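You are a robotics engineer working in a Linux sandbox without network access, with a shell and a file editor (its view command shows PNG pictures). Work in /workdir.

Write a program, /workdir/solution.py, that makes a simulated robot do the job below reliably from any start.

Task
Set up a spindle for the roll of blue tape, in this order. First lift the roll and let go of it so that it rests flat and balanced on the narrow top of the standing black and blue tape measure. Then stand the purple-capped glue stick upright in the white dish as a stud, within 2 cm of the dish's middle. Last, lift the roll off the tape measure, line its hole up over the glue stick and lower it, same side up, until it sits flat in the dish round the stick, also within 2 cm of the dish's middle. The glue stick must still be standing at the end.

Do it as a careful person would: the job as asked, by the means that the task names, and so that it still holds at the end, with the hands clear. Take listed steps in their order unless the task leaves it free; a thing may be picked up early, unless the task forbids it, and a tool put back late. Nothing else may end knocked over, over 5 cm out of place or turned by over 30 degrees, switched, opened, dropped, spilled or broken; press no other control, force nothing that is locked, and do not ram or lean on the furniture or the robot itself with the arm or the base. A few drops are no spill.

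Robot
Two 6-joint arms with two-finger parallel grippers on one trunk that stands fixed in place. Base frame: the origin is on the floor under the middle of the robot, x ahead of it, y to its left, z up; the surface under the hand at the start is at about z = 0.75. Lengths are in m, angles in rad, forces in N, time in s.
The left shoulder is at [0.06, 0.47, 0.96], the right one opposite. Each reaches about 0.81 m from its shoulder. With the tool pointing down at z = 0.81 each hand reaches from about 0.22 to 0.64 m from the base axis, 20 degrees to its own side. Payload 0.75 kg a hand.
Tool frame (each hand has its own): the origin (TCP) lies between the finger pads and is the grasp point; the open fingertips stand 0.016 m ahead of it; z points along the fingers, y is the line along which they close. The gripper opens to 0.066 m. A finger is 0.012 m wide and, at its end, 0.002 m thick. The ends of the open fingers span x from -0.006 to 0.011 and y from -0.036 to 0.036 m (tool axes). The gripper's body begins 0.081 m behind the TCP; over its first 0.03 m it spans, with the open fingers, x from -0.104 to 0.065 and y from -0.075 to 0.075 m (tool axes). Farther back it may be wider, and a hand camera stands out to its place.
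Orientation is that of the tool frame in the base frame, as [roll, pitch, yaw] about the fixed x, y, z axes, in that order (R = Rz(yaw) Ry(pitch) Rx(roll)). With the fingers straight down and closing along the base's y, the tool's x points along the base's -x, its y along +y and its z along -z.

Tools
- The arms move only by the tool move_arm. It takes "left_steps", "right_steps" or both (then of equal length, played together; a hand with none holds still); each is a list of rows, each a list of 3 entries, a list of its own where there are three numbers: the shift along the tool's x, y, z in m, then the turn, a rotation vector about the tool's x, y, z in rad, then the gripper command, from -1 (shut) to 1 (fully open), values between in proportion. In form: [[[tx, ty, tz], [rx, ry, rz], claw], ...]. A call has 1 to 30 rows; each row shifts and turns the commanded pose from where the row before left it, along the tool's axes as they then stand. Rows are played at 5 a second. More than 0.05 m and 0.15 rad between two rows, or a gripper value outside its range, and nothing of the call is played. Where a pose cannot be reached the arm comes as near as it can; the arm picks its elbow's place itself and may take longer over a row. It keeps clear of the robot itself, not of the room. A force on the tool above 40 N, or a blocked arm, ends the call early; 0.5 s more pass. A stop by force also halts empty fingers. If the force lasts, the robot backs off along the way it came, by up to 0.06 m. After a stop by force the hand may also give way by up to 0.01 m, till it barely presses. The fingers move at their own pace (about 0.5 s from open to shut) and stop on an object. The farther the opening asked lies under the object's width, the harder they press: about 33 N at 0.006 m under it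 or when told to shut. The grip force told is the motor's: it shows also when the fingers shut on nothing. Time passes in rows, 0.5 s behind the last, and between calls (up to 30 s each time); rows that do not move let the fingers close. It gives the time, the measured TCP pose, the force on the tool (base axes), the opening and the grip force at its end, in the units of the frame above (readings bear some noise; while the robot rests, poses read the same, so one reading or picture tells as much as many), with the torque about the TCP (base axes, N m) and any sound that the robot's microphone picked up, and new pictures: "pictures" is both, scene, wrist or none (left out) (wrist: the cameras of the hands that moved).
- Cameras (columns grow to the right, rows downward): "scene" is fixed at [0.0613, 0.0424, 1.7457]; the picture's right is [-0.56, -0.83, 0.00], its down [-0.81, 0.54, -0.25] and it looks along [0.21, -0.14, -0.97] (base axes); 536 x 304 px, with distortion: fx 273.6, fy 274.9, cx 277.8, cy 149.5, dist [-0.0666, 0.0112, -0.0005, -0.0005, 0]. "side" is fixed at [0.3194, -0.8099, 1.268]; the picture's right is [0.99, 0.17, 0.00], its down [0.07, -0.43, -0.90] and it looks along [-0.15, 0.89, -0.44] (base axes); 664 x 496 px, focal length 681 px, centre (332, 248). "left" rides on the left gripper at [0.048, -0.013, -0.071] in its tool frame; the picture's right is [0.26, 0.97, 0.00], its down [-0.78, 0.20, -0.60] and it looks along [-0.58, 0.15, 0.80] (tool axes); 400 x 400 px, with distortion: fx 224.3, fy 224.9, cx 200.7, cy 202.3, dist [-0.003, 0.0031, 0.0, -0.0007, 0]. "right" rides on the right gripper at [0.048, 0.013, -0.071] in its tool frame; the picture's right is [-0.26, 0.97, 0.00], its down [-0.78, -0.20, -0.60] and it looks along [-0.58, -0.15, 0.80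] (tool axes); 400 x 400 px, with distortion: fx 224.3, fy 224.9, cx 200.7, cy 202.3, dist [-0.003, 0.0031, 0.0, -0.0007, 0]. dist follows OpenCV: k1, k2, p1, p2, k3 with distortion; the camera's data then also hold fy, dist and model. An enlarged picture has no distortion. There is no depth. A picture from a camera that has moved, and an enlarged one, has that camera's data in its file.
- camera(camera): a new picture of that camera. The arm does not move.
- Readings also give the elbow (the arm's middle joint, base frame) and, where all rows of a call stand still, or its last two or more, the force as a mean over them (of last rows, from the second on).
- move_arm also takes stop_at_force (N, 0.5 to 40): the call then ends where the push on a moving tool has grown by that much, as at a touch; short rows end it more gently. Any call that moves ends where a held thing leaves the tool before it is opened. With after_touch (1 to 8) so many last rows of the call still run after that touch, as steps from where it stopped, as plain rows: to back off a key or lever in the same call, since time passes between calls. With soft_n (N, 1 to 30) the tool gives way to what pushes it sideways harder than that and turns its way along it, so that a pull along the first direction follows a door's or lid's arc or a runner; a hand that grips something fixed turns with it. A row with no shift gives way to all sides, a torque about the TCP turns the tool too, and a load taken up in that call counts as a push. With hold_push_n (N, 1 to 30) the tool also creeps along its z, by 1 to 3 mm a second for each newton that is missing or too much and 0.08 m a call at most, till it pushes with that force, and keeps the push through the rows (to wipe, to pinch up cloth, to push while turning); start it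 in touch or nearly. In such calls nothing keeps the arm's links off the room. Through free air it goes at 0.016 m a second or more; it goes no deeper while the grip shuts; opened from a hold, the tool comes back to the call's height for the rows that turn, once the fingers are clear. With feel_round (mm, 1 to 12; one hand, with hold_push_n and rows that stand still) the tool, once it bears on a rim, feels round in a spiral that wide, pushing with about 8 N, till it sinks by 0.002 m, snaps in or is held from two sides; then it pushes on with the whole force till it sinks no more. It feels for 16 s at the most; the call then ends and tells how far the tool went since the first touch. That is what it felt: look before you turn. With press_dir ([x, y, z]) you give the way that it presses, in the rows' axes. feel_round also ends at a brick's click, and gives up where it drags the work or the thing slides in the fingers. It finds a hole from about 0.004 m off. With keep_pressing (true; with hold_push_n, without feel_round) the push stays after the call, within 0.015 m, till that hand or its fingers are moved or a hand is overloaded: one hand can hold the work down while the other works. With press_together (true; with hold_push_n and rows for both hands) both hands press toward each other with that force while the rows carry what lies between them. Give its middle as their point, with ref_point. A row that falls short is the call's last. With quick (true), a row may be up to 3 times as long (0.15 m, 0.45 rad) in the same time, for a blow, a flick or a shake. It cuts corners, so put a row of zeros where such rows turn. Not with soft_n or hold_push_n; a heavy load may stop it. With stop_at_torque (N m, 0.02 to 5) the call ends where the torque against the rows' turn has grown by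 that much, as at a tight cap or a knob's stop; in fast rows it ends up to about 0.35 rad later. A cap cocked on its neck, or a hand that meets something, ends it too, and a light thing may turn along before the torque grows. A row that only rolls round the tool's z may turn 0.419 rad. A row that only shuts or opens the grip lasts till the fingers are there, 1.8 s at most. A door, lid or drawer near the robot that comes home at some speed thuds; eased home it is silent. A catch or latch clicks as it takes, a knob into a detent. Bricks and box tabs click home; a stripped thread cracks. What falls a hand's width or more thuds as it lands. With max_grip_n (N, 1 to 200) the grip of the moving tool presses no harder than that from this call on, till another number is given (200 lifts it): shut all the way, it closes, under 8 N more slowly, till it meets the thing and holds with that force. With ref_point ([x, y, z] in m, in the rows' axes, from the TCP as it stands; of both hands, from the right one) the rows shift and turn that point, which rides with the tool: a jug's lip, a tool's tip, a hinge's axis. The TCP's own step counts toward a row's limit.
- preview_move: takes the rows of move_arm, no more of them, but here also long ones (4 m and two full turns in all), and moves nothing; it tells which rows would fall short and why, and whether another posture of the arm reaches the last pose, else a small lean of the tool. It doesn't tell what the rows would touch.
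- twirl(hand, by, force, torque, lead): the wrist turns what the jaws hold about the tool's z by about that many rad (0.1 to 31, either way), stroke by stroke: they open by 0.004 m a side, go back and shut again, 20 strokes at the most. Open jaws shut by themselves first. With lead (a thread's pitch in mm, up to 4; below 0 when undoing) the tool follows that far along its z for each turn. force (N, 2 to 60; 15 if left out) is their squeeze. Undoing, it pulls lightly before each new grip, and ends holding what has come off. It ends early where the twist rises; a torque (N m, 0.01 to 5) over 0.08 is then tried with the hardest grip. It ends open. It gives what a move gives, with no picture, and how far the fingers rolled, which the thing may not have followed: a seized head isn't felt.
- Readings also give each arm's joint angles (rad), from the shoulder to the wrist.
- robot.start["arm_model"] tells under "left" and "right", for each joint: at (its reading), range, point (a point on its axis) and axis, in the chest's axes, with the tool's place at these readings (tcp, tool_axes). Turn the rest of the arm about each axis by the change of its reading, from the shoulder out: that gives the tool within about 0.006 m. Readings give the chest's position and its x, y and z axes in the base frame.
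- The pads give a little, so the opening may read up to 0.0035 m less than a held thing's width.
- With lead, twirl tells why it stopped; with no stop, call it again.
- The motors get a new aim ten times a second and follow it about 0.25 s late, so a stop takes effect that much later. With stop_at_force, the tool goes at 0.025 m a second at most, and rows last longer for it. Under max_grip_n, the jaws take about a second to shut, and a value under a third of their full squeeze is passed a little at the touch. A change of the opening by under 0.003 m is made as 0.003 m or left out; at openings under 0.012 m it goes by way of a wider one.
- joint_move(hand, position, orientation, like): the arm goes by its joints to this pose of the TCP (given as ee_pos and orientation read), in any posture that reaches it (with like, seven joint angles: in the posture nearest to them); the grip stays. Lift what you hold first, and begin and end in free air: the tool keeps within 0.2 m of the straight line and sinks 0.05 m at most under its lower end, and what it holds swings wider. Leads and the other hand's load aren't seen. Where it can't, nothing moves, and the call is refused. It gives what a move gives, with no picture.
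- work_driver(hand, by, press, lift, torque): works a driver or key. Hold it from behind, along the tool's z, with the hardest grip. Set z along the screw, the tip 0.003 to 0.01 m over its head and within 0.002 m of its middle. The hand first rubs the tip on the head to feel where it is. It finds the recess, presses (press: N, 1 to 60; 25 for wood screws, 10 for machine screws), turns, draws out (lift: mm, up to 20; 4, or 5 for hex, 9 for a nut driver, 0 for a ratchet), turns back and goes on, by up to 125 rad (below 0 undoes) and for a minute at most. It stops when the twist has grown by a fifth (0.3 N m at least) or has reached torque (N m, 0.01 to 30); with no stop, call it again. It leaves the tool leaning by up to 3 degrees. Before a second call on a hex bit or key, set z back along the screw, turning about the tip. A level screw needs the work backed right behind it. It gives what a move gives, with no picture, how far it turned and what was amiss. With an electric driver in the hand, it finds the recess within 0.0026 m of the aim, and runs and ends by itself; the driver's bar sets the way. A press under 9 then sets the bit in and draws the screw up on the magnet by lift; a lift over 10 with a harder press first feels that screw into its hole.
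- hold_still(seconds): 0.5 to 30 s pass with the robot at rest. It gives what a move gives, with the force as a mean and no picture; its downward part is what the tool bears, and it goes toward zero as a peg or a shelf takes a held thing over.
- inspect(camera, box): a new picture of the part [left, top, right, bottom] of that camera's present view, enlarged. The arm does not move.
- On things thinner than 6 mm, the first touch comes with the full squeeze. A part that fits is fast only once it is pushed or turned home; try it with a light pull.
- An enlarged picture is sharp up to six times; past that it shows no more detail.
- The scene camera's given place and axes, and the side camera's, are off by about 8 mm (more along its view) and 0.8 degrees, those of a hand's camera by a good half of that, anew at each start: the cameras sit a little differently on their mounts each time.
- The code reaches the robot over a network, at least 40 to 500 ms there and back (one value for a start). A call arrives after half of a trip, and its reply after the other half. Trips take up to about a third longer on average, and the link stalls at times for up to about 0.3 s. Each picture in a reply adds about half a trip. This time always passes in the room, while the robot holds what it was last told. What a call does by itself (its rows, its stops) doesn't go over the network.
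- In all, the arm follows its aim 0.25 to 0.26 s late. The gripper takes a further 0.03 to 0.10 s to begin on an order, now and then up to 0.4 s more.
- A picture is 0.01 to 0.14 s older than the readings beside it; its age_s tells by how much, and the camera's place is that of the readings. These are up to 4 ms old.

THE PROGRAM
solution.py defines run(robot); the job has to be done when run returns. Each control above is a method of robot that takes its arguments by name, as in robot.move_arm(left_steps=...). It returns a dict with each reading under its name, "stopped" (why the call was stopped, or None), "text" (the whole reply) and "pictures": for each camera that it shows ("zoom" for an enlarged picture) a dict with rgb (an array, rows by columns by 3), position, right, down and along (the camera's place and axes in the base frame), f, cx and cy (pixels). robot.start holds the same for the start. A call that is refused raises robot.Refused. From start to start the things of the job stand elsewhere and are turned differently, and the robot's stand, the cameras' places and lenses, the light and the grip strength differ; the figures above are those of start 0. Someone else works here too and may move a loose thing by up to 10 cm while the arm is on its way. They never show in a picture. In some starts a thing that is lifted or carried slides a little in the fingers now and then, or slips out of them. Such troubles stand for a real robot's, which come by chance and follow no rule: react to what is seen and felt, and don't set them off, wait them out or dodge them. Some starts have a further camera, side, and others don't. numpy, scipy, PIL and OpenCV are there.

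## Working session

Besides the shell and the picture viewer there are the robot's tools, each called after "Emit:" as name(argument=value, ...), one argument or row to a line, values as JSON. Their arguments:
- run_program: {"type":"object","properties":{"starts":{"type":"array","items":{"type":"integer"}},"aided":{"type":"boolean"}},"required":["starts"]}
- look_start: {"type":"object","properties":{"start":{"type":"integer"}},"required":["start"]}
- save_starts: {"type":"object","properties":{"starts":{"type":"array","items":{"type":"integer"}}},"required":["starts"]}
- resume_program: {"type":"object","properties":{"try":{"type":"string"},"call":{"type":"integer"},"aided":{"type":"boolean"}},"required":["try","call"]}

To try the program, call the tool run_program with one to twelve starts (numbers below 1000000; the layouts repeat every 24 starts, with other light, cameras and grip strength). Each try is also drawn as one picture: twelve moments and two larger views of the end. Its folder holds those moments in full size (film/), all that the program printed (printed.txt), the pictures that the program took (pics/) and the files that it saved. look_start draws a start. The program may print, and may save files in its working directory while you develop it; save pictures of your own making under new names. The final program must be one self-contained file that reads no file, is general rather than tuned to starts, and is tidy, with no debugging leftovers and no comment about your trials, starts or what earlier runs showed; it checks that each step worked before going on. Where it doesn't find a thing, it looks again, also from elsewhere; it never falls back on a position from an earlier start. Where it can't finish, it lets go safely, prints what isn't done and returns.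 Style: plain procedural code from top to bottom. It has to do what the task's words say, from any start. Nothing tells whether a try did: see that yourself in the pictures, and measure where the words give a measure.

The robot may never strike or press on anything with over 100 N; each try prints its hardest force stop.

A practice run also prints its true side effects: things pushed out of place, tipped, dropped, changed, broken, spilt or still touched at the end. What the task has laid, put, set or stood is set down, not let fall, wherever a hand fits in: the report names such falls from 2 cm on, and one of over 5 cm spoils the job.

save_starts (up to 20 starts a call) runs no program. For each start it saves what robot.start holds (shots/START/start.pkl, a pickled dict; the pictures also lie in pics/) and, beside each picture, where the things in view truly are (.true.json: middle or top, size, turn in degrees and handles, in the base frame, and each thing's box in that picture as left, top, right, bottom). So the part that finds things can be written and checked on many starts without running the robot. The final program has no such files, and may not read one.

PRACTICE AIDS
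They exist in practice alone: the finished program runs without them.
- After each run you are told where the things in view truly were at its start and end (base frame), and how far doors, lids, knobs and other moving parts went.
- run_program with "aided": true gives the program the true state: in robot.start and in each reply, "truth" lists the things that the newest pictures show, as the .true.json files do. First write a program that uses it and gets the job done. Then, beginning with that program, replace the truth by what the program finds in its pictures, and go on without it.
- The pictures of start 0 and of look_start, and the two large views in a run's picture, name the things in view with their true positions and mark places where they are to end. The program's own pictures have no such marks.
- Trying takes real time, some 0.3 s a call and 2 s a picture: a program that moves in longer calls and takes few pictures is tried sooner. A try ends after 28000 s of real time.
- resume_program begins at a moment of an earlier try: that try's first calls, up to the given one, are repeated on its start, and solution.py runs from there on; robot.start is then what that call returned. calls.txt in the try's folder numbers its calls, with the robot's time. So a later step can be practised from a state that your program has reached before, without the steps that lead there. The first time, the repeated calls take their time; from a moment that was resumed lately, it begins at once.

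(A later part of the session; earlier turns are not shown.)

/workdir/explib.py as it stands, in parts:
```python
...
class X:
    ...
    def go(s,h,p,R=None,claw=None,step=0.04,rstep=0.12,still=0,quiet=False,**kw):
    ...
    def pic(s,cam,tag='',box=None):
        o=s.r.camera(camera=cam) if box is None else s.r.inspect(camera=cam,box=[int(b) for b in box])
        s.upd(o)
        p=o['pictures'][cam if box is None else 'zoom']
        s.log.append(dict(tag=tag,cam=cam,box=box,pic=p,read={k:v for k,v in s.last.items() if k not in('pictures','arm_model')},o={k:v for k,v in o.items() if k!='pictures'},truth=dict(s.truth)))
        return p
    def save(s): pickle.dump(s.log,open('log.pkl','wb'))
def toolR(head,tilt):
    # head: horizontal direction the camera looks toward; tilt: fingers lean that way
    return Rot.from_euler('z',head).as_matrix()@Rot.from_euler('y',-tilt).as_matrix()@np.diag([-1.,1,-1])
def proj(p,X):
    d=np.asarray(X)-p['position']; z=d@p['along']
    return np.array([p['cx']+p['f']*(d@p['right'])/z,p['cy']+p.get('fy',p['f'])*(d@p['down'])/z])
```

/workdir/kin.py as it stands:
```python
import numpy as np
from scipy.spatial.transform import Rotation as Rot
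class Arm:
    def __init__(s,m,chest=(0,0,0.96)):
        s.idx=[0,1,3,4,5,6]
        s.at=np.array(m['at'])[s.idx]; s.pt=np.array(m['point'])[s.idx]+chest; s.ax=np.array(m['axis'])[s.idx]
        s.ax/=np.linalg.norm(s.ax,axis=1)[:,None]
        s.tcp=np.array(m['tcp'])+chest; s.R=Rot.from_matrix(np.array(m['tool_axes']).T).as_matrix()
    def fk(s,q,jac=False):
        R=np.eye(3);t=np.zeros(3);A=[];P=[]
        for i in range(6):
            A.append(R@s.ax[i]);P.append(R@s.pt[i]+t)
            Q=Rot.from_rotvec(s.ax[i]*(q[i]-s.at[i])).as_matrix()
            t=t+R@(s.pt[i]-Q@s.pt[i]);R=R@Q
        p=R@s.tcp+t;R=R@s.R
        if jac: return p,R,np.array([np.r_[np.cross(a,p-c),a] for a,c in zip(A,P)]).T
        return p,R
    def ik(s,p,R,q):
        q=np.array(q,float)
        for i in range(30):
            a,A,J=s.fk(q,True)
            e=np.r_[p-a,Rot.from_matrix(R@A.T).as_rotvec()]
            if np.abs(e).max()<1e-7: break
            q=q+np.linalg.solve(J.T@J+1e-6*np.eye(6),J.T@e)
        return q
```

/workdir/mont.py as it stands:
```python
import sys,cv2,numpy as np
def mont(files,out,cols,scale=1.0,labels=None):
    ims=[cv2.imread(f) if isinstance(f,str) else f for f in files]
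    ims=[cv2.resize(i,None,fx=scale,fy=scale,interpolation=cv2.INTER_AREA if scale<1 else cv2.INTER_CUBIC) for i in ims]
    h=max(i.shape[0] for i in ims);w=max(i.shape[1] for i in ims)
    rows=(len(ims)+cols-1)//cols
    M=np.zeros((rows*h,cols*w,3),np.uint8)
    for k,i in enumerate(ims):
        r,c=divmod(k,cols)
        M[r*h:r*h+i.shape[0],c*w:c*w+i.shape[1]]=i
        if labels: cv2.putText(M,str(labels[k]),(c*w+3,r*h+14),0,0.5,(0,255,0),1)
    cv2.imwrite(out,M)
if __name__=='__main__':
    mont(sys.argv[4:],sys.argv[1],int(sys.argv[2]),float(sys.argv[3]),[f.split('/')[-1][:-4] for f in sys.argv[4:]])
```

Emit:
run_program(
  starts=[24],
)

```text
start 24: the program ran to its end; ended at 238 s after 204 calls; force stops 0; side effects: none; picture: runs/004_start24/film.png
truly, at the start (base frame, m): insulating tape middle [0.335, 0.004, 0.759], turned -45.0 degrees; tape measure middle [0.316, 0.229, 0.783], turned -155.0 degrees; glue stick middle [0.28, -0.277, 0.798], turned 60.0 degrees; trinket dish middle [0.346, -0.149, 0.762], turned -112.0 degrees; spool of fishing line middle [0.365, -0.361, 0.76], turned -90.0 degrees; scale hook middle [0.531, -0.083, 0.757], turned to -0.1 degrees (shut -100.0, open 100.0); battery lid middle [0.6, -0.084, 0.778], turned to -0.0 degrees (shut 0.0, open 120.0); scale power button middle [0.649, -0.067, 0.78], slid to -0.0 (shut 0.0, open 0.002); fish scale middle [0.655, -0.085, 0.764], turned -91.0 degrees; mouse pad middle [0.709, -0.244, 0.751], turned -90.0 degrees; computer mouse middle [0.728, -0.223, 0.771], turned -80.0 degrees; shad lure middle [0.634, 0.131, 0.757], turned -99.0 degrees; small link pack middle [0.667, 0.066, 0.754], turned -77.0 degrees; link pack lid middle [0.703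, 0.071, 0.76], turned to -0.0 degrees (shut 0.0, open 170.0)
truly, at the end (base frame, m): insulating tape middle [0.335, 0.004, 0.759], turned -45.0 degrees; tape measure middle [0.316, 0.229, 0.783], turned -155.0 degrees; glue stick middle [0.28, -0.277, 0.798], turned 60.0 degrees; trinket dish middle [0.346, -0.149, 0.762], turned -112.0 degrees; spool of fishing line middle [0.365, -0.361, 0.76], turned -90.0 degrees; scale hook middle [0.531, -0.083, 0.757], turned to -0.1 degrees (shut -100.0, open 100.0); battery lid middle [0.6, -0.084, 0.778], turned to -0.0 degrees (shut 0.0, open 120.0); scale power button middle [0.649, -0.067, 0.78], slid to -0.0 (shut 0.0, open 0.002); shad lure middle [0.634, 0.131, 0.757], turned -99.0 degrees; fish scale middle [0.655, -0.085, 0.764], turned -91.0 degrees; mouse pad middle [0.709, -0.244, 0.751], turned -90.0 degrees; charging cord middle [0.61, 0.465, 0.755]; computer mouse middle [0.728, -0.223, 0.771], turned -80.0 degrees; earphone lead middle [0.692, 0.326, 0.751]; small link pack middle [0.667, 0.066, 0.754], turned -77.0 degrees; perch lure middle [0.721, 0.216, 0.757], turned -81.0 degrees
truly, parts that move: scale hook turns from -100 (shut) to 100 (open) degrees: -0.1 at the start, -0.1 to -0.1 on the way, -0.1 at the end; battery lid turns from 0 (shut) to 120 (open) degrees: -0 at the start, -0 to -0 on the way, -0 at the end; scale power button slides from 0 (shut) to 2 (open) mm: -0 at the start, -0 to -0 on the way, -0 at the end; link pack lid turns from 0 (shut) to 170 (open) degrees: -0 at the start, -0 to -0 on the way, -0 at the end
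```

```bash
cd /workdir; cat > an2.py <<'E'
import pickle,sys,numpy as np
from kin import *
from mont import *
np.set_printoptions(precision=1, suppress=True, linewidth=200)
m,D=pickle.load(open(sys.argv[1],'rb'))
a=Arm(m['left'])
print(m['left']['point'],m['left']['tcp'])
for k,d in enumerate(D[:105]):
    q=np.array(d['q'])[a.idx]
    qm=a.ik(*d['meas'],q); qc=a.ik(*d['cmd'],q)
    if k==0:q0=qc
    if k<38 or k%2==0: print(d['tag'].ljust(5),'cmd',(qc-q0)*1e3,'err',(qm-qc)*1e3,'fkerr',np.abs(qm-q).max().round(4),'pos',(d['meas'][0]-d['cmd'][0])*1e3)
E
python3 an2.py runs/004_start24/D.pkl; python3 -c "import matplotlib; print(matplotlib.__version__)"; python3 -c "import mujoco"; pip list 2>/dev/null | head -40
```

```text
[[0.06, 0.47, -0.0481], [0.06, 0.47, 0.0], [0.06, 0.47, 0.0], [0.1728, 0.314, 0.2377], [0.2896, 0.1527, 0.2557], [0.3479, 0.072, 0.2648], [0.3471, 0.0733, 0.16]] [0.3465, 0.0744, 0.0651]
go    cmd [0. 0. 0. 0. 0. 0.] err [ -4.9  -4.5 -15.   -0.3  10.5   3.6] fkerr 0.0024 pos [ 3.3 -0.2  6.8]
still cmd [-0.  0. -0.  0.  0. -0.] err [ -3.5  -3.9 -15.8  -0.5  10.7   3. ] fkerr 0.0006 pos [ 2.8 -0.7  6.7]
still cmd [-0.  0. -0.  0.  0. -0.] err [ -3.1  -2.3 -17.5   0.7  10.8   2.2] fkerr 0.0013 pos [ 2.6 -1.2  6.4]
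z     cmd [-0.  -3.2 -7.9  0.  11.1 -0. ] err [-3.   0.7 -9.   0.7 -0.7  2.3] fkerr 0.001 pos [ 2.5 -1.2  2.3]
z     cmd [ -0.   -6.2 -16.1   0.   22.3  -0. ] err [-3.3  3.4 -0.2  0.6 -1.1  2. ] fkerr 0.0019 pos [ 1.4  0.8 -1.7]
z     cmd [ -0.   -9.  -24.5   0.   33.6  -0. ] err [-2.3  6.9  1.6  0.4 -1.5  3.1] fkerr 0.0003 pos [ 0.7  1.  -4.1]
z     cmd [ -0.  -11.7 -33.3   0.   45.   -0. ] err [-2.6  9.   5.3  0.3 -2.3  1.7] fkerr 0.0015 pos [ 0.4  1.8 -6.3]
z     cmd [ -0.  -14.2 -42.3   0.   56.5  -0. ] err [-2.5 11.3  6.9  0.4 -4.2  0.8] fkerr 0.0008 pos [ 0.3  1.8 -8. ]
z     cmd [ -0.  -16.5 -51.7   0.   68.2  -0. ] err [-2.4 14.1  9.4 -0.8 -4.5  1.1] fkerr 0.0021 pos [  0.1   2.4 -10.2]
z     cmd [ -0.  -18.7 -61.3   0.   80.   -0. ] err [-1.8 15.1 13.  -0.8 -7.1  1.7] fkerr 0.0013 pos [ -0.3   2.5 -11.8]
z     cmd [ -0.  -20.6 -71.3   0.   91.9  -0. ] err [-1.8 16.3 16.7 -0.9 -7.   1.7] fkerr 0.001 pos [ -0.8   3.2 -13.5]
z     cmd [ -0.  -18.7 -61.3   0.   80.   -0. ] err [-2.4 13.6  4.9  0.3  4.5  0.9] fkerr 0.0023 pos [-0.4  2.8 -8.6]
z     cmd [ -0.  -16.5 -51.7   0.   68.2  -0. ] err [-1.5 11.8 -5.7 -1.7  4.   2.2] fkerr 0.002 pos [ 1.   0.5 -4.5]
z     cmd [ -0.  -14.2 -42.3   0.   56.5  -0. ] err [-1.6 10.4 -8.  -1.7  6.6  2. ] fkerr 0.0032 pos [ 1.1  0.5 -3.1]
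z     cmd [ -0.  -11.7 -33.3   0.   45.   -0. ] err [-1.2  6.7 -7.5 -1.7  5.8  2.5] fkerr 0.0015 pos [ 1.   0.2 -1.3]
z     cmd [ -0.   -9.  -24.5   0.   33.6  -0. ] err [-1.3  4.8 -9.6 -1.6  6.8  2.3] fkerr 0.002 pos [ 1.3 -0.1  0.3]
z     cmd [ -0.   -6.2 -16.1   0.   22.3  -0. ] err [-0.7  1.7 -9.9 -1.6  6.1  1. ] fkerr 0.0022 pos [ 1.2 -0.6  2. ]
z     cmd [-0.  -3.2 -7.9  0.  11.1 -0. ] err [ -0.8  -1.4 -12.8  -1.6  11.1   0.9] fkerr 0.0015 pos [ 1.2 -0.5  4.5]
z     cmd [-0.  0. -0. -0.  0. -0.] err [ -1.   -3.4 -12.5  -1.5   5.9   1.7] fkerr 0.0018 pos [ 1.9 -1.4  5.5]
z     cmd [ -0.    3.3   7.6  -0.  -11.    0. ] err [ -1.1  -7.5 -10.2  -1.5   3.7   0.6] fkerr 0.0016 pos [ 2.  -1.5  7. ]
z     cmd [ -0.    6.8  15.   -0.  -21.8   0. ] err [ -0.9  -7.  -16.2  -1.4   7.3   0.8] fkerr 0.0012 pos [ 2.4 -2.3  8.5]
z     cmd [ -0.   10.5  22.1  -0.  -32.6   0. ] err [ -1.2  -8.4 -13.9  -1.4   6.2   0.6] fkerr 0.0016 pos [ 2.4 -2.   8.5]
z     cmd [ -0.   14.3  28.9  -0.  -43.2   0. ] err [ -1.1 -10.4  -9.2  -1.4   3.6   0.6] fkerr 0.0012 pos [ 2.1 -1.6  8.2]
z     cmd [ -0.   18.2  35.5  -0.  -53.8   0. ] err [ -1.1 -12.2  -6.4  -1.4   1.6   0.7] fkerr 0.0011 pos [ 2.  -1.5  8.3]
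z     cmd [ -0.   22.3  41.9  -0.  -64.2   0. ] err [-0.5 -9.5 -9.5 -1.5  3.   1.2] fkerr 0.0006 pos [ 2.  -2.   7.8]
z     cmd [ -0.   26.6  48.   -0.  -74.6   0. ] err [ -0.9 -12.3  -6.8  -1.5   3.2   0.9] fkerr 0.002 pos [ 1.9 -1.5  8.5]
z     cmd [ -0.   30.9  53.9  -0.  -84.8   0. ] err [ -0.7 -10.4  -9.8  -1.5   4.1   1.1] fkerr 0.0018 pos [ 2.1 -2.   8.3]
z     cmd [ -0.   26.6  48.   -0.  -74.6   0. ] err [-0.2 -6.1 -3.1 -1.5  0.2  1.6] fkerr 0.0016 pos [ 1.1 -0.9  4.1]
z     cmd [ -0.   22.3  41.9  -0.  -64.2   0. ] err [-0.5 -1.7  1.8 -1.6 -0.1  1.3] fkerr 0.0016 pos [0.3 0.6 0.4]
z     cmd [ -0.   18.2  35.5  -0.  -53.8   0. ] err [-0.4  3.2  4.8 -1.7 -3.1  1.5] fkerr 0.0015 pos [-0.1  1.1 -3.1]
z     cmd [ -0.   14.3  28.9  -0.  -43.2   0. ] err [-0.4  7.   8.  -1.8 -3.   1.4] fkerr 0.0017 pos [-0.7  2.1 -6. ]
z     cmd [ -0.   10.5  22.1  -0.  -32.6   0. ] err [ 0.1 10.7  5.7 -1.8 -2.4  3. ] fkerr 0.0016 pos [-0.8  1.7 -7.3]
z     cmd [ -0.    6.8  15.   -0.  -21.8   0. ] err [ 0.2 13.7  3.4 -1.8 -3.1  3. ] fkerr 0.0011 pos [-0.5  1.2 -8.2]
z     cmd [ -0.    3.3   7.6  -0.  -11.    0. ] err [-0.1 16.4  8.5 -1.9 -3.9  0.7] fkerr 0.0022 pos [ -1.1   2.4 -11.1]
z     cmd [-0. -0.  0.  0. -0. -0.] err [ 0.  21.   0.5 -1.9  1.4 -0.2] fkerr 0.0023 pos [ -0.7   1.7 -11.2]
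still cmd [-0. -0.  0.  0. -0. -0.] err [ 0.6 18.4 -0.  -1.8  0.6  1.4] fkerr 0.0018 pos [-0.7  1.1 -9.7]
r     cmd [  0.    8.2 -14.8   0.    6.5   0. ] err [-0.3  9.2  8.3 -1.8 -3.5  0.4] fkerr 0.0012 pos [-0.7  2.  -7.3]
r     cmd [  0.1  16.6 -29.7   0.   13.2   0.1] err [-0.   1.5  6.8 -1.7 -3.3 -0.3] fkerr 0.0013 pos [-0.4  1.2 -2.8]
r     cmd [  0.1  25.  -45.    0.   20.    0.1] err [ 0.2 -7.3 11.5 -2.6 -6.2  0.1] fkerr 0.0009 pos [-0.3  1.2  0.5]
r     cmd [  0.2  42.3 -76.3   0.   34.    0.2] err [ -0.2 -11.5   5.6  -1.5  -3.2  -0.6] fkerr 0.0015 pos [0.3 0.3 4.5]
r     cmd [   0.3   60.1 -108.7    0.    48.6    0.3] err [ -0.1 -10.5   4.4  -1.5  -2.9  -0.4] fkerr 0.0028 pos [0.3 0.1 4.4]
r     cmd [   0.3   60.1 -108.7    0.    48.6    0.3] err [-0.3 -0.  -8.1 -1.6  5.1  0.3] fkerr 0.0016 pos [ 0.9 -0.5  2.4]
r     cmd [  0.2  42.3 -76.3   0.   34.    0.2] err [ -0.2  17.  -13.   -1.7   6.    0.5] fkerr 0.0013 pos [ 0.9 -0.6 -5.3]
r     cmd [  0.1  25.  -45.    0.   20.    0.1] err [  0.1  33.6 -12.6  -1.9   7.    0.8] fkerr 0.0008 pos [  0.1   0.5 -14.2]
r     cmd [  0.    8.2 -14.8   0.    6.5   0. ] err [-0.3 30.6 -8.9 -1.9  4.2  1.5] fkerr 0.0025 pos [  0.1   0.8 -13.6]
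r     cmd [-0.  -8.1 14.5 -0.  -6.4 -0. ] err [ 0.  28.7 -4.2 -1.9  1.6  1.8] fkerr 0.0011 pos [ -0.3   1.1 -13.8]
r     cmd [ -0.1 -24.1  43.   -0.  -18.9  -0.1] err [ 0.7 29.7 -8.5 -1.9  4.8  2.5] fkerr 0.0007 pos [ -0.4   0.6 -13. ]
r     cmd [ -0.2 -39.6  70.6  -0.  -30.9  -0.2] err [ 1.  28.1 -2.8 -1.9  0.7  2.8] fkerr 0.0007 pos [ -0.8   1.  -13.7]
r     cmd [ -0.3 -54.9  97.5  -0.  -42.6  -0.3] err [ 0.9 27.8 -5.4 -1.9  1.6  2.7] fkerr 0.0032 pos [ -0.4   0.5 -12.7]
r     cmd [ -0.3 -54.9  97.5  -0.  -42.6  -0.3] err [ 0.8 19.4  9.6 -1.9 -5.   2.7] fkerr 0.0012 pos [ -1.6   2.4 -12.7]
r     cmd [ -0.2 -39.6  70.6  -0.  -30.9  -0.2] err [ 0.1  4.6  4.6 -1.7 -0.2  1.9] fkerr 0.0017 pos [-0.6  1.4 -3.7]
r     cmd [ -0.1 -24.1  43.   -0.  -18.9  -0.1] err [  0.6 -10.1   3.   -2.6  -1.9   2.6] fkerr 0.0009 pos [ 0.2 -0.   4.4]
r     cmd [-0.  -8.1 14.5 -0.  -6.4 -0. ] err [ 0.2 -8.7 -0.8 -2.5  0.4  2.1] fkerr 0.0009 pos [ 0.7 -0.3  4.8]
still cmd [-0.  0. -0. -0.  0. -0.] err [ -0.1 -10.4   3.9  -2.5  -2.6   1.9] fkerr 0.0011 pos [0.5 0.2 4.3]
t     cmd [-3.8  0.1 -0.2 -0.   0.1 -3.8] err [ 1.5 -9.6  2.3 -2.5  0.3  2.4] fkerr 0.0012 pos [-0.3 -0.1  4.4]
t     cmd [-7.6  0.3 -0.5 -0.   0.2 -7.6] err [ 3.8 -9.   2.1 -2.5 -0.2  4.7] fkerr 0.0012 pos [-1.3 -0.9  4.1]
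t     cmd [-11.4   0.4  -0.8  -0.    0.3 -11.4] err [ 3.2 -8.7  1.6 -2.5  0.   4.1] fkerr 0.0012 pos [-0.9 -0.7  4.1]
t     cmd [-15.2   0.6  -1.2  -0.    0.5 -15.2] err [ 3.6 -8.9  1.9 -2.5 -0.1  4.5] fkerr 0.0012 pos [-1.1 -0.8  4.1]
t     cmd [-11.4   0.4  -0.8  -0.    0.3 -11.4] err [-0.4 -8.  -0.3 -2.5  1.2  0.5] fkerr 0.0014 pos [0.8 0.2 4.3]
t     cmd [-7.6  0.3 -0.5 -0.   0.2 -7.6] err [-2.6 -7.6 -0.4 -2.5  0.9 -1.7] fkerr 0.0011 pos [1.7 0.7 4.1]
t     cmd [-3.8  0.1 -0.2 -0.   0.1 -3.8] err [-2.8 -6.9 -0.6 -2.5  0.4 -0.9] fkerr 0.0014 pos [1.9 0.7 3.8]
t     cmd [-0.  0. -0.  0.  0. -0.] err [-3.6 -5.3 -3.8 -2.5  2.  -1.7] fkerr 0.0019 pos [2.5 0.6 3.9]
t     cmd [ 3.8 -0.1  0.1  0.  -0.1  3.8] err [-4.5 -5.2 -3.2 -2.6  1.4 -2.6] fkerr 0.0018 pos [2.9 0.9 3.7]
t     cmd [ 7.6 -0.1  0.2  0.  -0.1  7.6] err [-4.2 -3.4 -5.4 -2.6  1.8 -2.3] fkerr 0.0016 pos [3.  0.5 3.4]
t     cmd [11.4 -0.2  0.3  0.  -0.1 11.4] err [-4.8 -4.3 -2.8 -2.6  0.1 -2.8] fkerr 0.0017 pos [3.  0.8 3.1]
t     cmd [15.2 -0.1  0.3  0.  -0.1 15.2] err [-4.4 -2.6 -5.5 -1.6  3.1 -2.7] fkerr 0.0029 pos [2.7 0.6 3. ]
t     cmd [11.4 -0.2  0.3  0.  -0.1 11.4] err [-0.4 -2.6 -4.8 -1.6  2.4  1.3] fkerr 0.0021 pos [ 0.9 -0.5  2.8]
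t     cmd [ 7.6 -0.1  0.2  0.  -0.1  7.6] err [ 3.  -3.  -3.5 -1.6  1.5  3.7] fkerr 0.0016 pos [-0.6 -1.3  2.6]
t     cmd [ 3.8 -0.1  0.1  0.  -0.1  3.8] err [ 3.7 -2.4 -2.9 -1.6  1.3  4.4] fkerr 0.0017 pos [-1.  -1.4  2.1]
t     cmd [-0.  0. -0. -0.  0. -0.] err [ 2.8 -2.5 -1.4 -1.6 -0.2  4.6] fkerr 0.0012 pos [-0.7 -1.1  1.7]
go    cmd [-304.4 -598.5  869.9    0.1 -271.4   95.6] err [ 1.9 14.5 -2.4  7.3 -0.5 -9. ] fkerr 0.0007 pos [-1.  -1.7 -4.4]
still cmd [-304.4 -598.5  869.9    0.1 -271.4   95.6] err [-1.2 10.3  3.5  8.6 -0.3 -8.7] fkerr 0.0012 pos [-1.9  0.1 -4.5]Traceback (most recent call last):
  File "<string>", line 1, in <module>
    import matplotlib; print(matplotlib.__version__)
    ^^^^^^^^^^^^^^^^^
ModuleNotFoundError: No module named 'matplotlib'
```

```bash
cd /workdir; cat > vis0.py <<'E'
import numpy as np, cv2
from scipy.spatial.transform import Rotation as Rot
from scipy.ndimage import map_coordinates, gaussian_filter1d
np.set_printoptions(precision=4, suppress=True, linewidth=170)
def frame(R,p):
    T=np.eye(4);T[:3,:3]=R;T[:3,3]=p;return T
def rot(v): return Rot.from_rotvec(v).as_matrix()
def camT(p): return frame(Rot.from_matrix(np.column_stack([p['right'],p['down'],p['along']])).as_matrix(),p['position'])
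def tr(T,X): return X@T[:3,:3].T+T[:3,3]
def px(p,X):
    x=X[...,0]/X[...,2];y=X[...,1]/X[...,2]
    if p.get('dist') is not None:
        k1,k2,p1,p2,k3=p['dist'];r=x*x+y*y;g=1+k1*r+k2*r*r+k3*r**3
        x,y=x*g+2*p1*x*y+p2*(r+2*x*x),y*g+p1*(r+2*y*y)+2*p2*x*y
    return np.stack([p['f']*x+p['cx']-.5,p.get('fy',p['f'])*y+p['cy']-.5],-1)
def ring(r,z,n=96):
    a=np.arange(n)*2*np.pi/n
    return np.column_stack([r*np.cos(a),r*np.sin(a),np.full(n,z)])
def outline(p,T,V,n=120):
    U=px(p,tr(T,V)); h=cv2.convexHull(U.astype(np.float32),returnPoints=False)[:,0]
    h=np.r_[h,h[0]]; d=np.diff(U[h],axis=0); L=np.hypot(*d.T); S=np.r_[0,np.cumsum(L)]
    s=(np.arange(n)+.5)/n*S[-1]; i=np.searchsorted(S,s)-1; f=((s-S[i])/L[i])[:,None]
    X=V[h[i]]*(1-f)+V[h[i+1]]*f
    N=np.column_stack([d[i,1],-d[i,0]])/L[i,None]
    return X,N
def warm(c): return np.log((c[...,0]+8)/(c[...,2]+8))
def edges(img,U,N,reach,sign):
    s=np.arange(-reach-3,reach+3.01,.5)
    P=(U[:,None]+N[:,None]*s[None,:,None]).astype(np.float32)
    C=cv2.remap(img,P[...,0],P[...,1],cv2.INTER_LINEAR,borderMode=cv2.BORDER_REPLICATE)
    G=np.linalg.norm(gaussian_filter1d(C,2,axis=1,order=1),axis=2)*2
    W=gaussian_filter1d(warm(C),2.5,axis=1,order=1)*2*sign
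    sc=np.sqrt(G*np.clip(W,0,None)) if sign else np.sqrt(G*.05)
    sc[:,:6]=0;sc[:,-6:]=0
    k=sc.argmax(1);a=np.arange(len(U))
    k=np.clip(k,4,len(s)-5)
    win=k[:,None]+np.arange(-3,4); k=win[a,G[a[:,None],win].argmax(1)]
    l,m,r=G[a,k-1],G[a,k],G[a,k+1]
    off=s[k]+.5*np.clip(.5*(l-r)/np.minimum(l-2*m+r,-1e-6),-1,1)
    ok=(sc.max(1)>.25)&(U.min(1)>3)&(U[:,0]<img.shape[1]-4)&(U[:,1]<img.shape[0]-4)
    return off,ok
def fit(p,T,parts,reaches=(30,20,12,8,5,3,3),prior=(1,1,1,.1,.1,1e-3),dbg=None):
    img=p['rgb'].astype(np.float32)
    for reach in reaches:
        Xs,Ns,Ts,Is=[],[],[],[]
        for j,(V,sign) in enumerate(parts):
            X,N=outline(p,T,V);U=px(p,tr(T,X));off,ok=edges(img,U,N,reach,sign)
            Xs.append(X[ok]);Ns.append(N[ok]);Ts.append((U+N*off[:,None])[ok]);Is.append(np.full(ok.sum(),j))
        X,N,G,I=map(np.concatenate,(Xs,Ns,Ts,Is))
        for it in range(4):
            res=lambda T:((px(p,tr(T,X))-G)*N).sum(1)
            r=res(T);J=np.column_stack([(res(T@frame(rot(d[3:]),d[:3]))-r)/1e-6 for d in np.eye(6)*1e-6])
            w=1/(1+(r/(reach/6))**2)
            H=J.T@(J*w[:,None])+np.diag(1/np.array(prior)**2)*reach**2
            d=-np.linalg.solve(H,J.T@(w*r));T=T@frame(rot(d[3:]),d[:3])
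    r=res(T)
    if dbg is not None:
        im=p['rgb'][...,::-1].copy()
        for g,e in zip(G,r): cv2.circle(im,tuple(np.round(g).astype(int)),1,(0,255,0) if abs(e)<1 else (0,0,255),-1)
        dbg.append(im)
    return T,r,I
def ray(p,u):
    return np.array([(u[0]+.5-p['cx'])/p['f'],(u[1]+.5-p['cy'])/p.get('fy',p['f']),1])
E
cat > an3.py <<'E'
from vis0 import *
import pickle
from mont import mont
L=pickle.load(open('runs/003_start24/log.pkl','rb'))
dbg=[]
for l in L:
    if l['box'] is None or l['tag'] not in('insulating tape','trinket dish'): continue
    p=l['pic'];C=camT(p);th=[t for t in l['o']['truth'] if t['name']==l['tag']][0]
    c=np.array(th['centre']);T=np.linalg.inv(C)@frame(np.eye(3),c)
    b=th['box'];T[:3,3]=ray(p,[(b[0]+b[2])/2,(b[1]+b[3])/2])*T[2,3]
    if l['tag']=='insulating tape':
        parts=[(np.r_[ring(.031,.0095),ring(.031,-.0095)],1),(ring(.0193,.0095),-1)]
    else: parts=[(np.r_[ring(.055,.011),ring(.035,-.012)],1)]
    T,r,I=fit(p,T,parts,dbg=dbg)
    W=C@T
    print(l['cam'],l['tag'],'err mm',(W[:3,3]-c)*1e3,'tilt',np.degrees(W[:2,2]),'dist',np.linalg.norm(T[:3,3]).round(4),[(np.median(r[I==j]).round(2),np.median(abs(r[I==j])).round(2),(I==j).sum()) for j in range(len(parts))])
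mont(dbg,'v/a.png',3,0.7)
E
python3 an3.py
```

```text
Traceback (most recent call last):
  File "/workdir/an3.py", line 10, in <module>
    b=th['box'];T[:3,3]=ray(p,[(b[0]+b[2])/2,(b[1]+b[3])/2])*T[2,3]
      ~~^^^^^^^
KeyError: 'box'
```

```bash
cd /workdir; python3 -c "
import pickle
L=pickle.load(open('runs/003_start24/log.pkl','rb'))
for l in L[:2]: print(l['o']['truth'][:2])
"; cat >> vis0.py <<'E'
def blob(p,kind):
    c=cv2.GaussianBlur(p['rgb'].astype(np.float32),(0,0),2);w=warm(c)
    m={'insulating tape':w<-.6,'trinket dish':(w<.45)&(c.min(2)>90)}[kind]
    n,lab,st,ce=cv2.connectedComponentsWithStats(m.astype(np.uint8))
    k=1+st[1:,4].argmax();return st[k,:2]+st[k,2:4]/2
E
sed -i "s/b=th\['box'\];T\[:3,3\]=.*/T[:3,3]=ray(p,blob(p,l['tag']))*T[2,3]/" an3.py; python3 an3.py
```

```text
[{'name': 'insulating tape', 'centre': [0.335, 0.004, 0.759], 'size': [0.062, 0.062, 0.019], 'yaw': -45.0, 'tilt': 0, 'foot_top_z': [0.75, 0.769]}, {'name': 'tape measure', 'centre': [0.316, 0.229, 0.783], 'size': [0.072, 0.032, 0.067], 'yaw': -155.0, 'tilt': 1, 'foot_top_z': [0.75, 0.817]}]
[{'name': 'insulating tape', 'centre': [0.335, 0.004, 0.759], 'size': [0.062, 0.062, 0.019], 'yaw': -45.0, 'tilt': 0, 'foot_top_z': [0.75, 0.769]}, {'name': 'tape measure', 'centre': [0.316, 0.229, 0.783], 'size': [0.072, 0.032, 0.067], 'yaw': -155.0, 'tilt': 1, 'foot_top_z': [0.75, 0.817]}]
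left insulating tape err mm [  5.6887 -12.8212  -2.3135] tilt [-4.8829  2.6262] dist 0.2177 [(np.float64(0.11), np.float64(0.31), np.int64(120)), (np.float64(-3.29), np.float64(3.29), np.int64(120))]
left insulating tape err mm [  3.3628 -12.4053  -3.4075] tilt [-4.4766  2.6998] dist 0.1672 [(np.float64(0.13), np.float64(0.35), np.int64(120)), (np.float64(-3.15), np.float64(3.15), np.int64(120))]
right trinket dish err mm [-1.7689  4.0757 -0.4029] tilt [-0.8413  0.2324] dist 0.2598 [(np.float64(-0.02), np.float64(0.25), np.int64(120))]
side insulating tape err mm [ 3.1845 -1.9937  1.6352] tilt [2.4494 0.6501] dist 0.7626 [(np.float64(1.28), np.float64(1.28), np.int64(120)), (np.float64(-1.0), np.float64(1.0), np.int64(120))]
side trinket dish err mm [-13.4705  -9.8495  -8.3349] tilt [0.0308 0.6381] dist 0.8203 [(np.float64(-0.02), np.float64(0.34), np.int64(119))]
```

View /workdir/v/a.png

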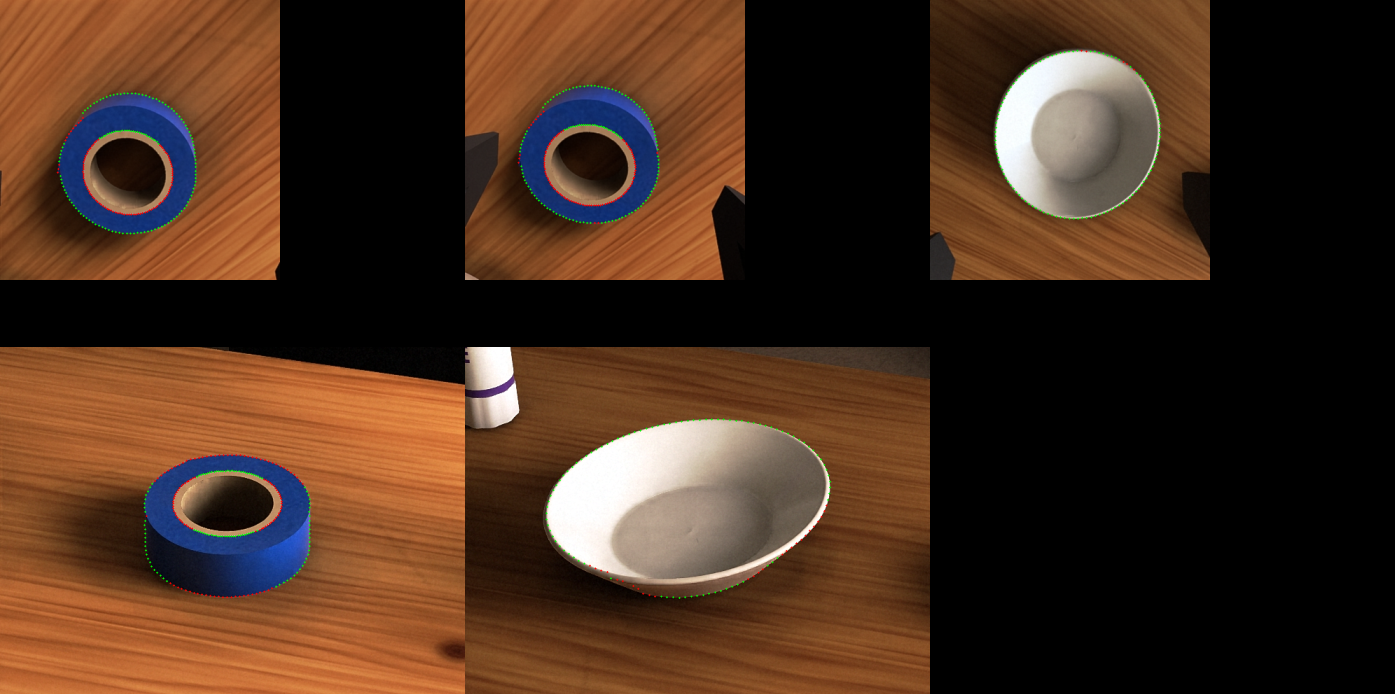

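```bash
cd /workdir; cat > exp3.py <<'E'
SH={'left':np.array([0.06,0.47,0.96]),'right':np.array([0.06,-0.47,0.96])}
def run(robot):
    x=X(robot)
    names=['insulating tape','tape measure','glue stick','trinket dish']
    for h,s in (('left',1),('right',-1)):
        x.go(h,x.cmd[h][0]+[0,0,0.03],quiet=True)
        x.go(h,[0.30,0.5*s,1.03],toolR(0.1*s,0),quiet=True)
    pc=x.pic('scene','scene')
    T={n:np.array(x.truth[n]['centre']) for n in names}
    for n in names:
        u=proj(pc,T[n]); u=np.clip(u,[60,34],[536-60,304-34])
        x.pic('scene',n,[u[0]-60,u[1]-34,u[0]+60,u[1]+34])
    def shot(h,name,rad):
        pc=x.pic(h,name); c=T[name]
        half=min(199,max(40,224*(rad+0.025)/((c-pc['position'])@pc['along'])))
        u=np.clip(proj(pc,c),half,400-half)
        x.pic(h,name,[u[0]-half,u[1]-half,u[0]+half,u[1]+half])
    for h,s in (('left',1),('right',-1)):
        first=True
        for name,rad,dzs in (('insulating tape',0.035,(0.16,0.08,0.04)),('tape measure',0.05,(0.15,0.08)),('glue stick',0.055,(0.16,0.09)),('trinket dish',0.058,(0.16,0.06))):
            c=T[name]; d=(c-SH[h])[:2]; r=np.linalg.norm(d); head=np.arctan2(d[1],d[0])
            if r>0.67: continue
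            for tilt in ([0,0.45] if r<0.56 else [0.45]):
                R=toolR(head,tilt)
                for k,dz in enumerate(dzs):
                    p=c+[0,0,dz]-np.r_[d/r,0]*(0.01+0.35*dz*np.sin(tilt))
                    if k==0:
                        x.go(h,[*x.cmd[h][0][:2],max(x.cmd[h][0][2],0.94)],quiet=True)
                        x.go(h,[*p[:2],max(p[2],0.94)],R,quiet=True)
                    x.go(h,p,R,quiet=True)
                    shot(h,name,rad)
                    if first:
                        first=False
                        for cl in (1,0,-0.6):
                            x.go(h,p,R,claw=cl,quiet=True)
                            x.pic(h,'fingers',[90,60,330,300])
                        x.go(h,p,R,claw=1,quiet=True)
        x.go(h,[*x.cmd[h][0][:2],0.98],quiet=True)
        x.go(h,[0.30,0.5*s,1.03],toolR(0.1*s,0),quiet=True)
    x.save()
E
cat explib.py exp3.py > solution.py
```

```text
(no output)
```

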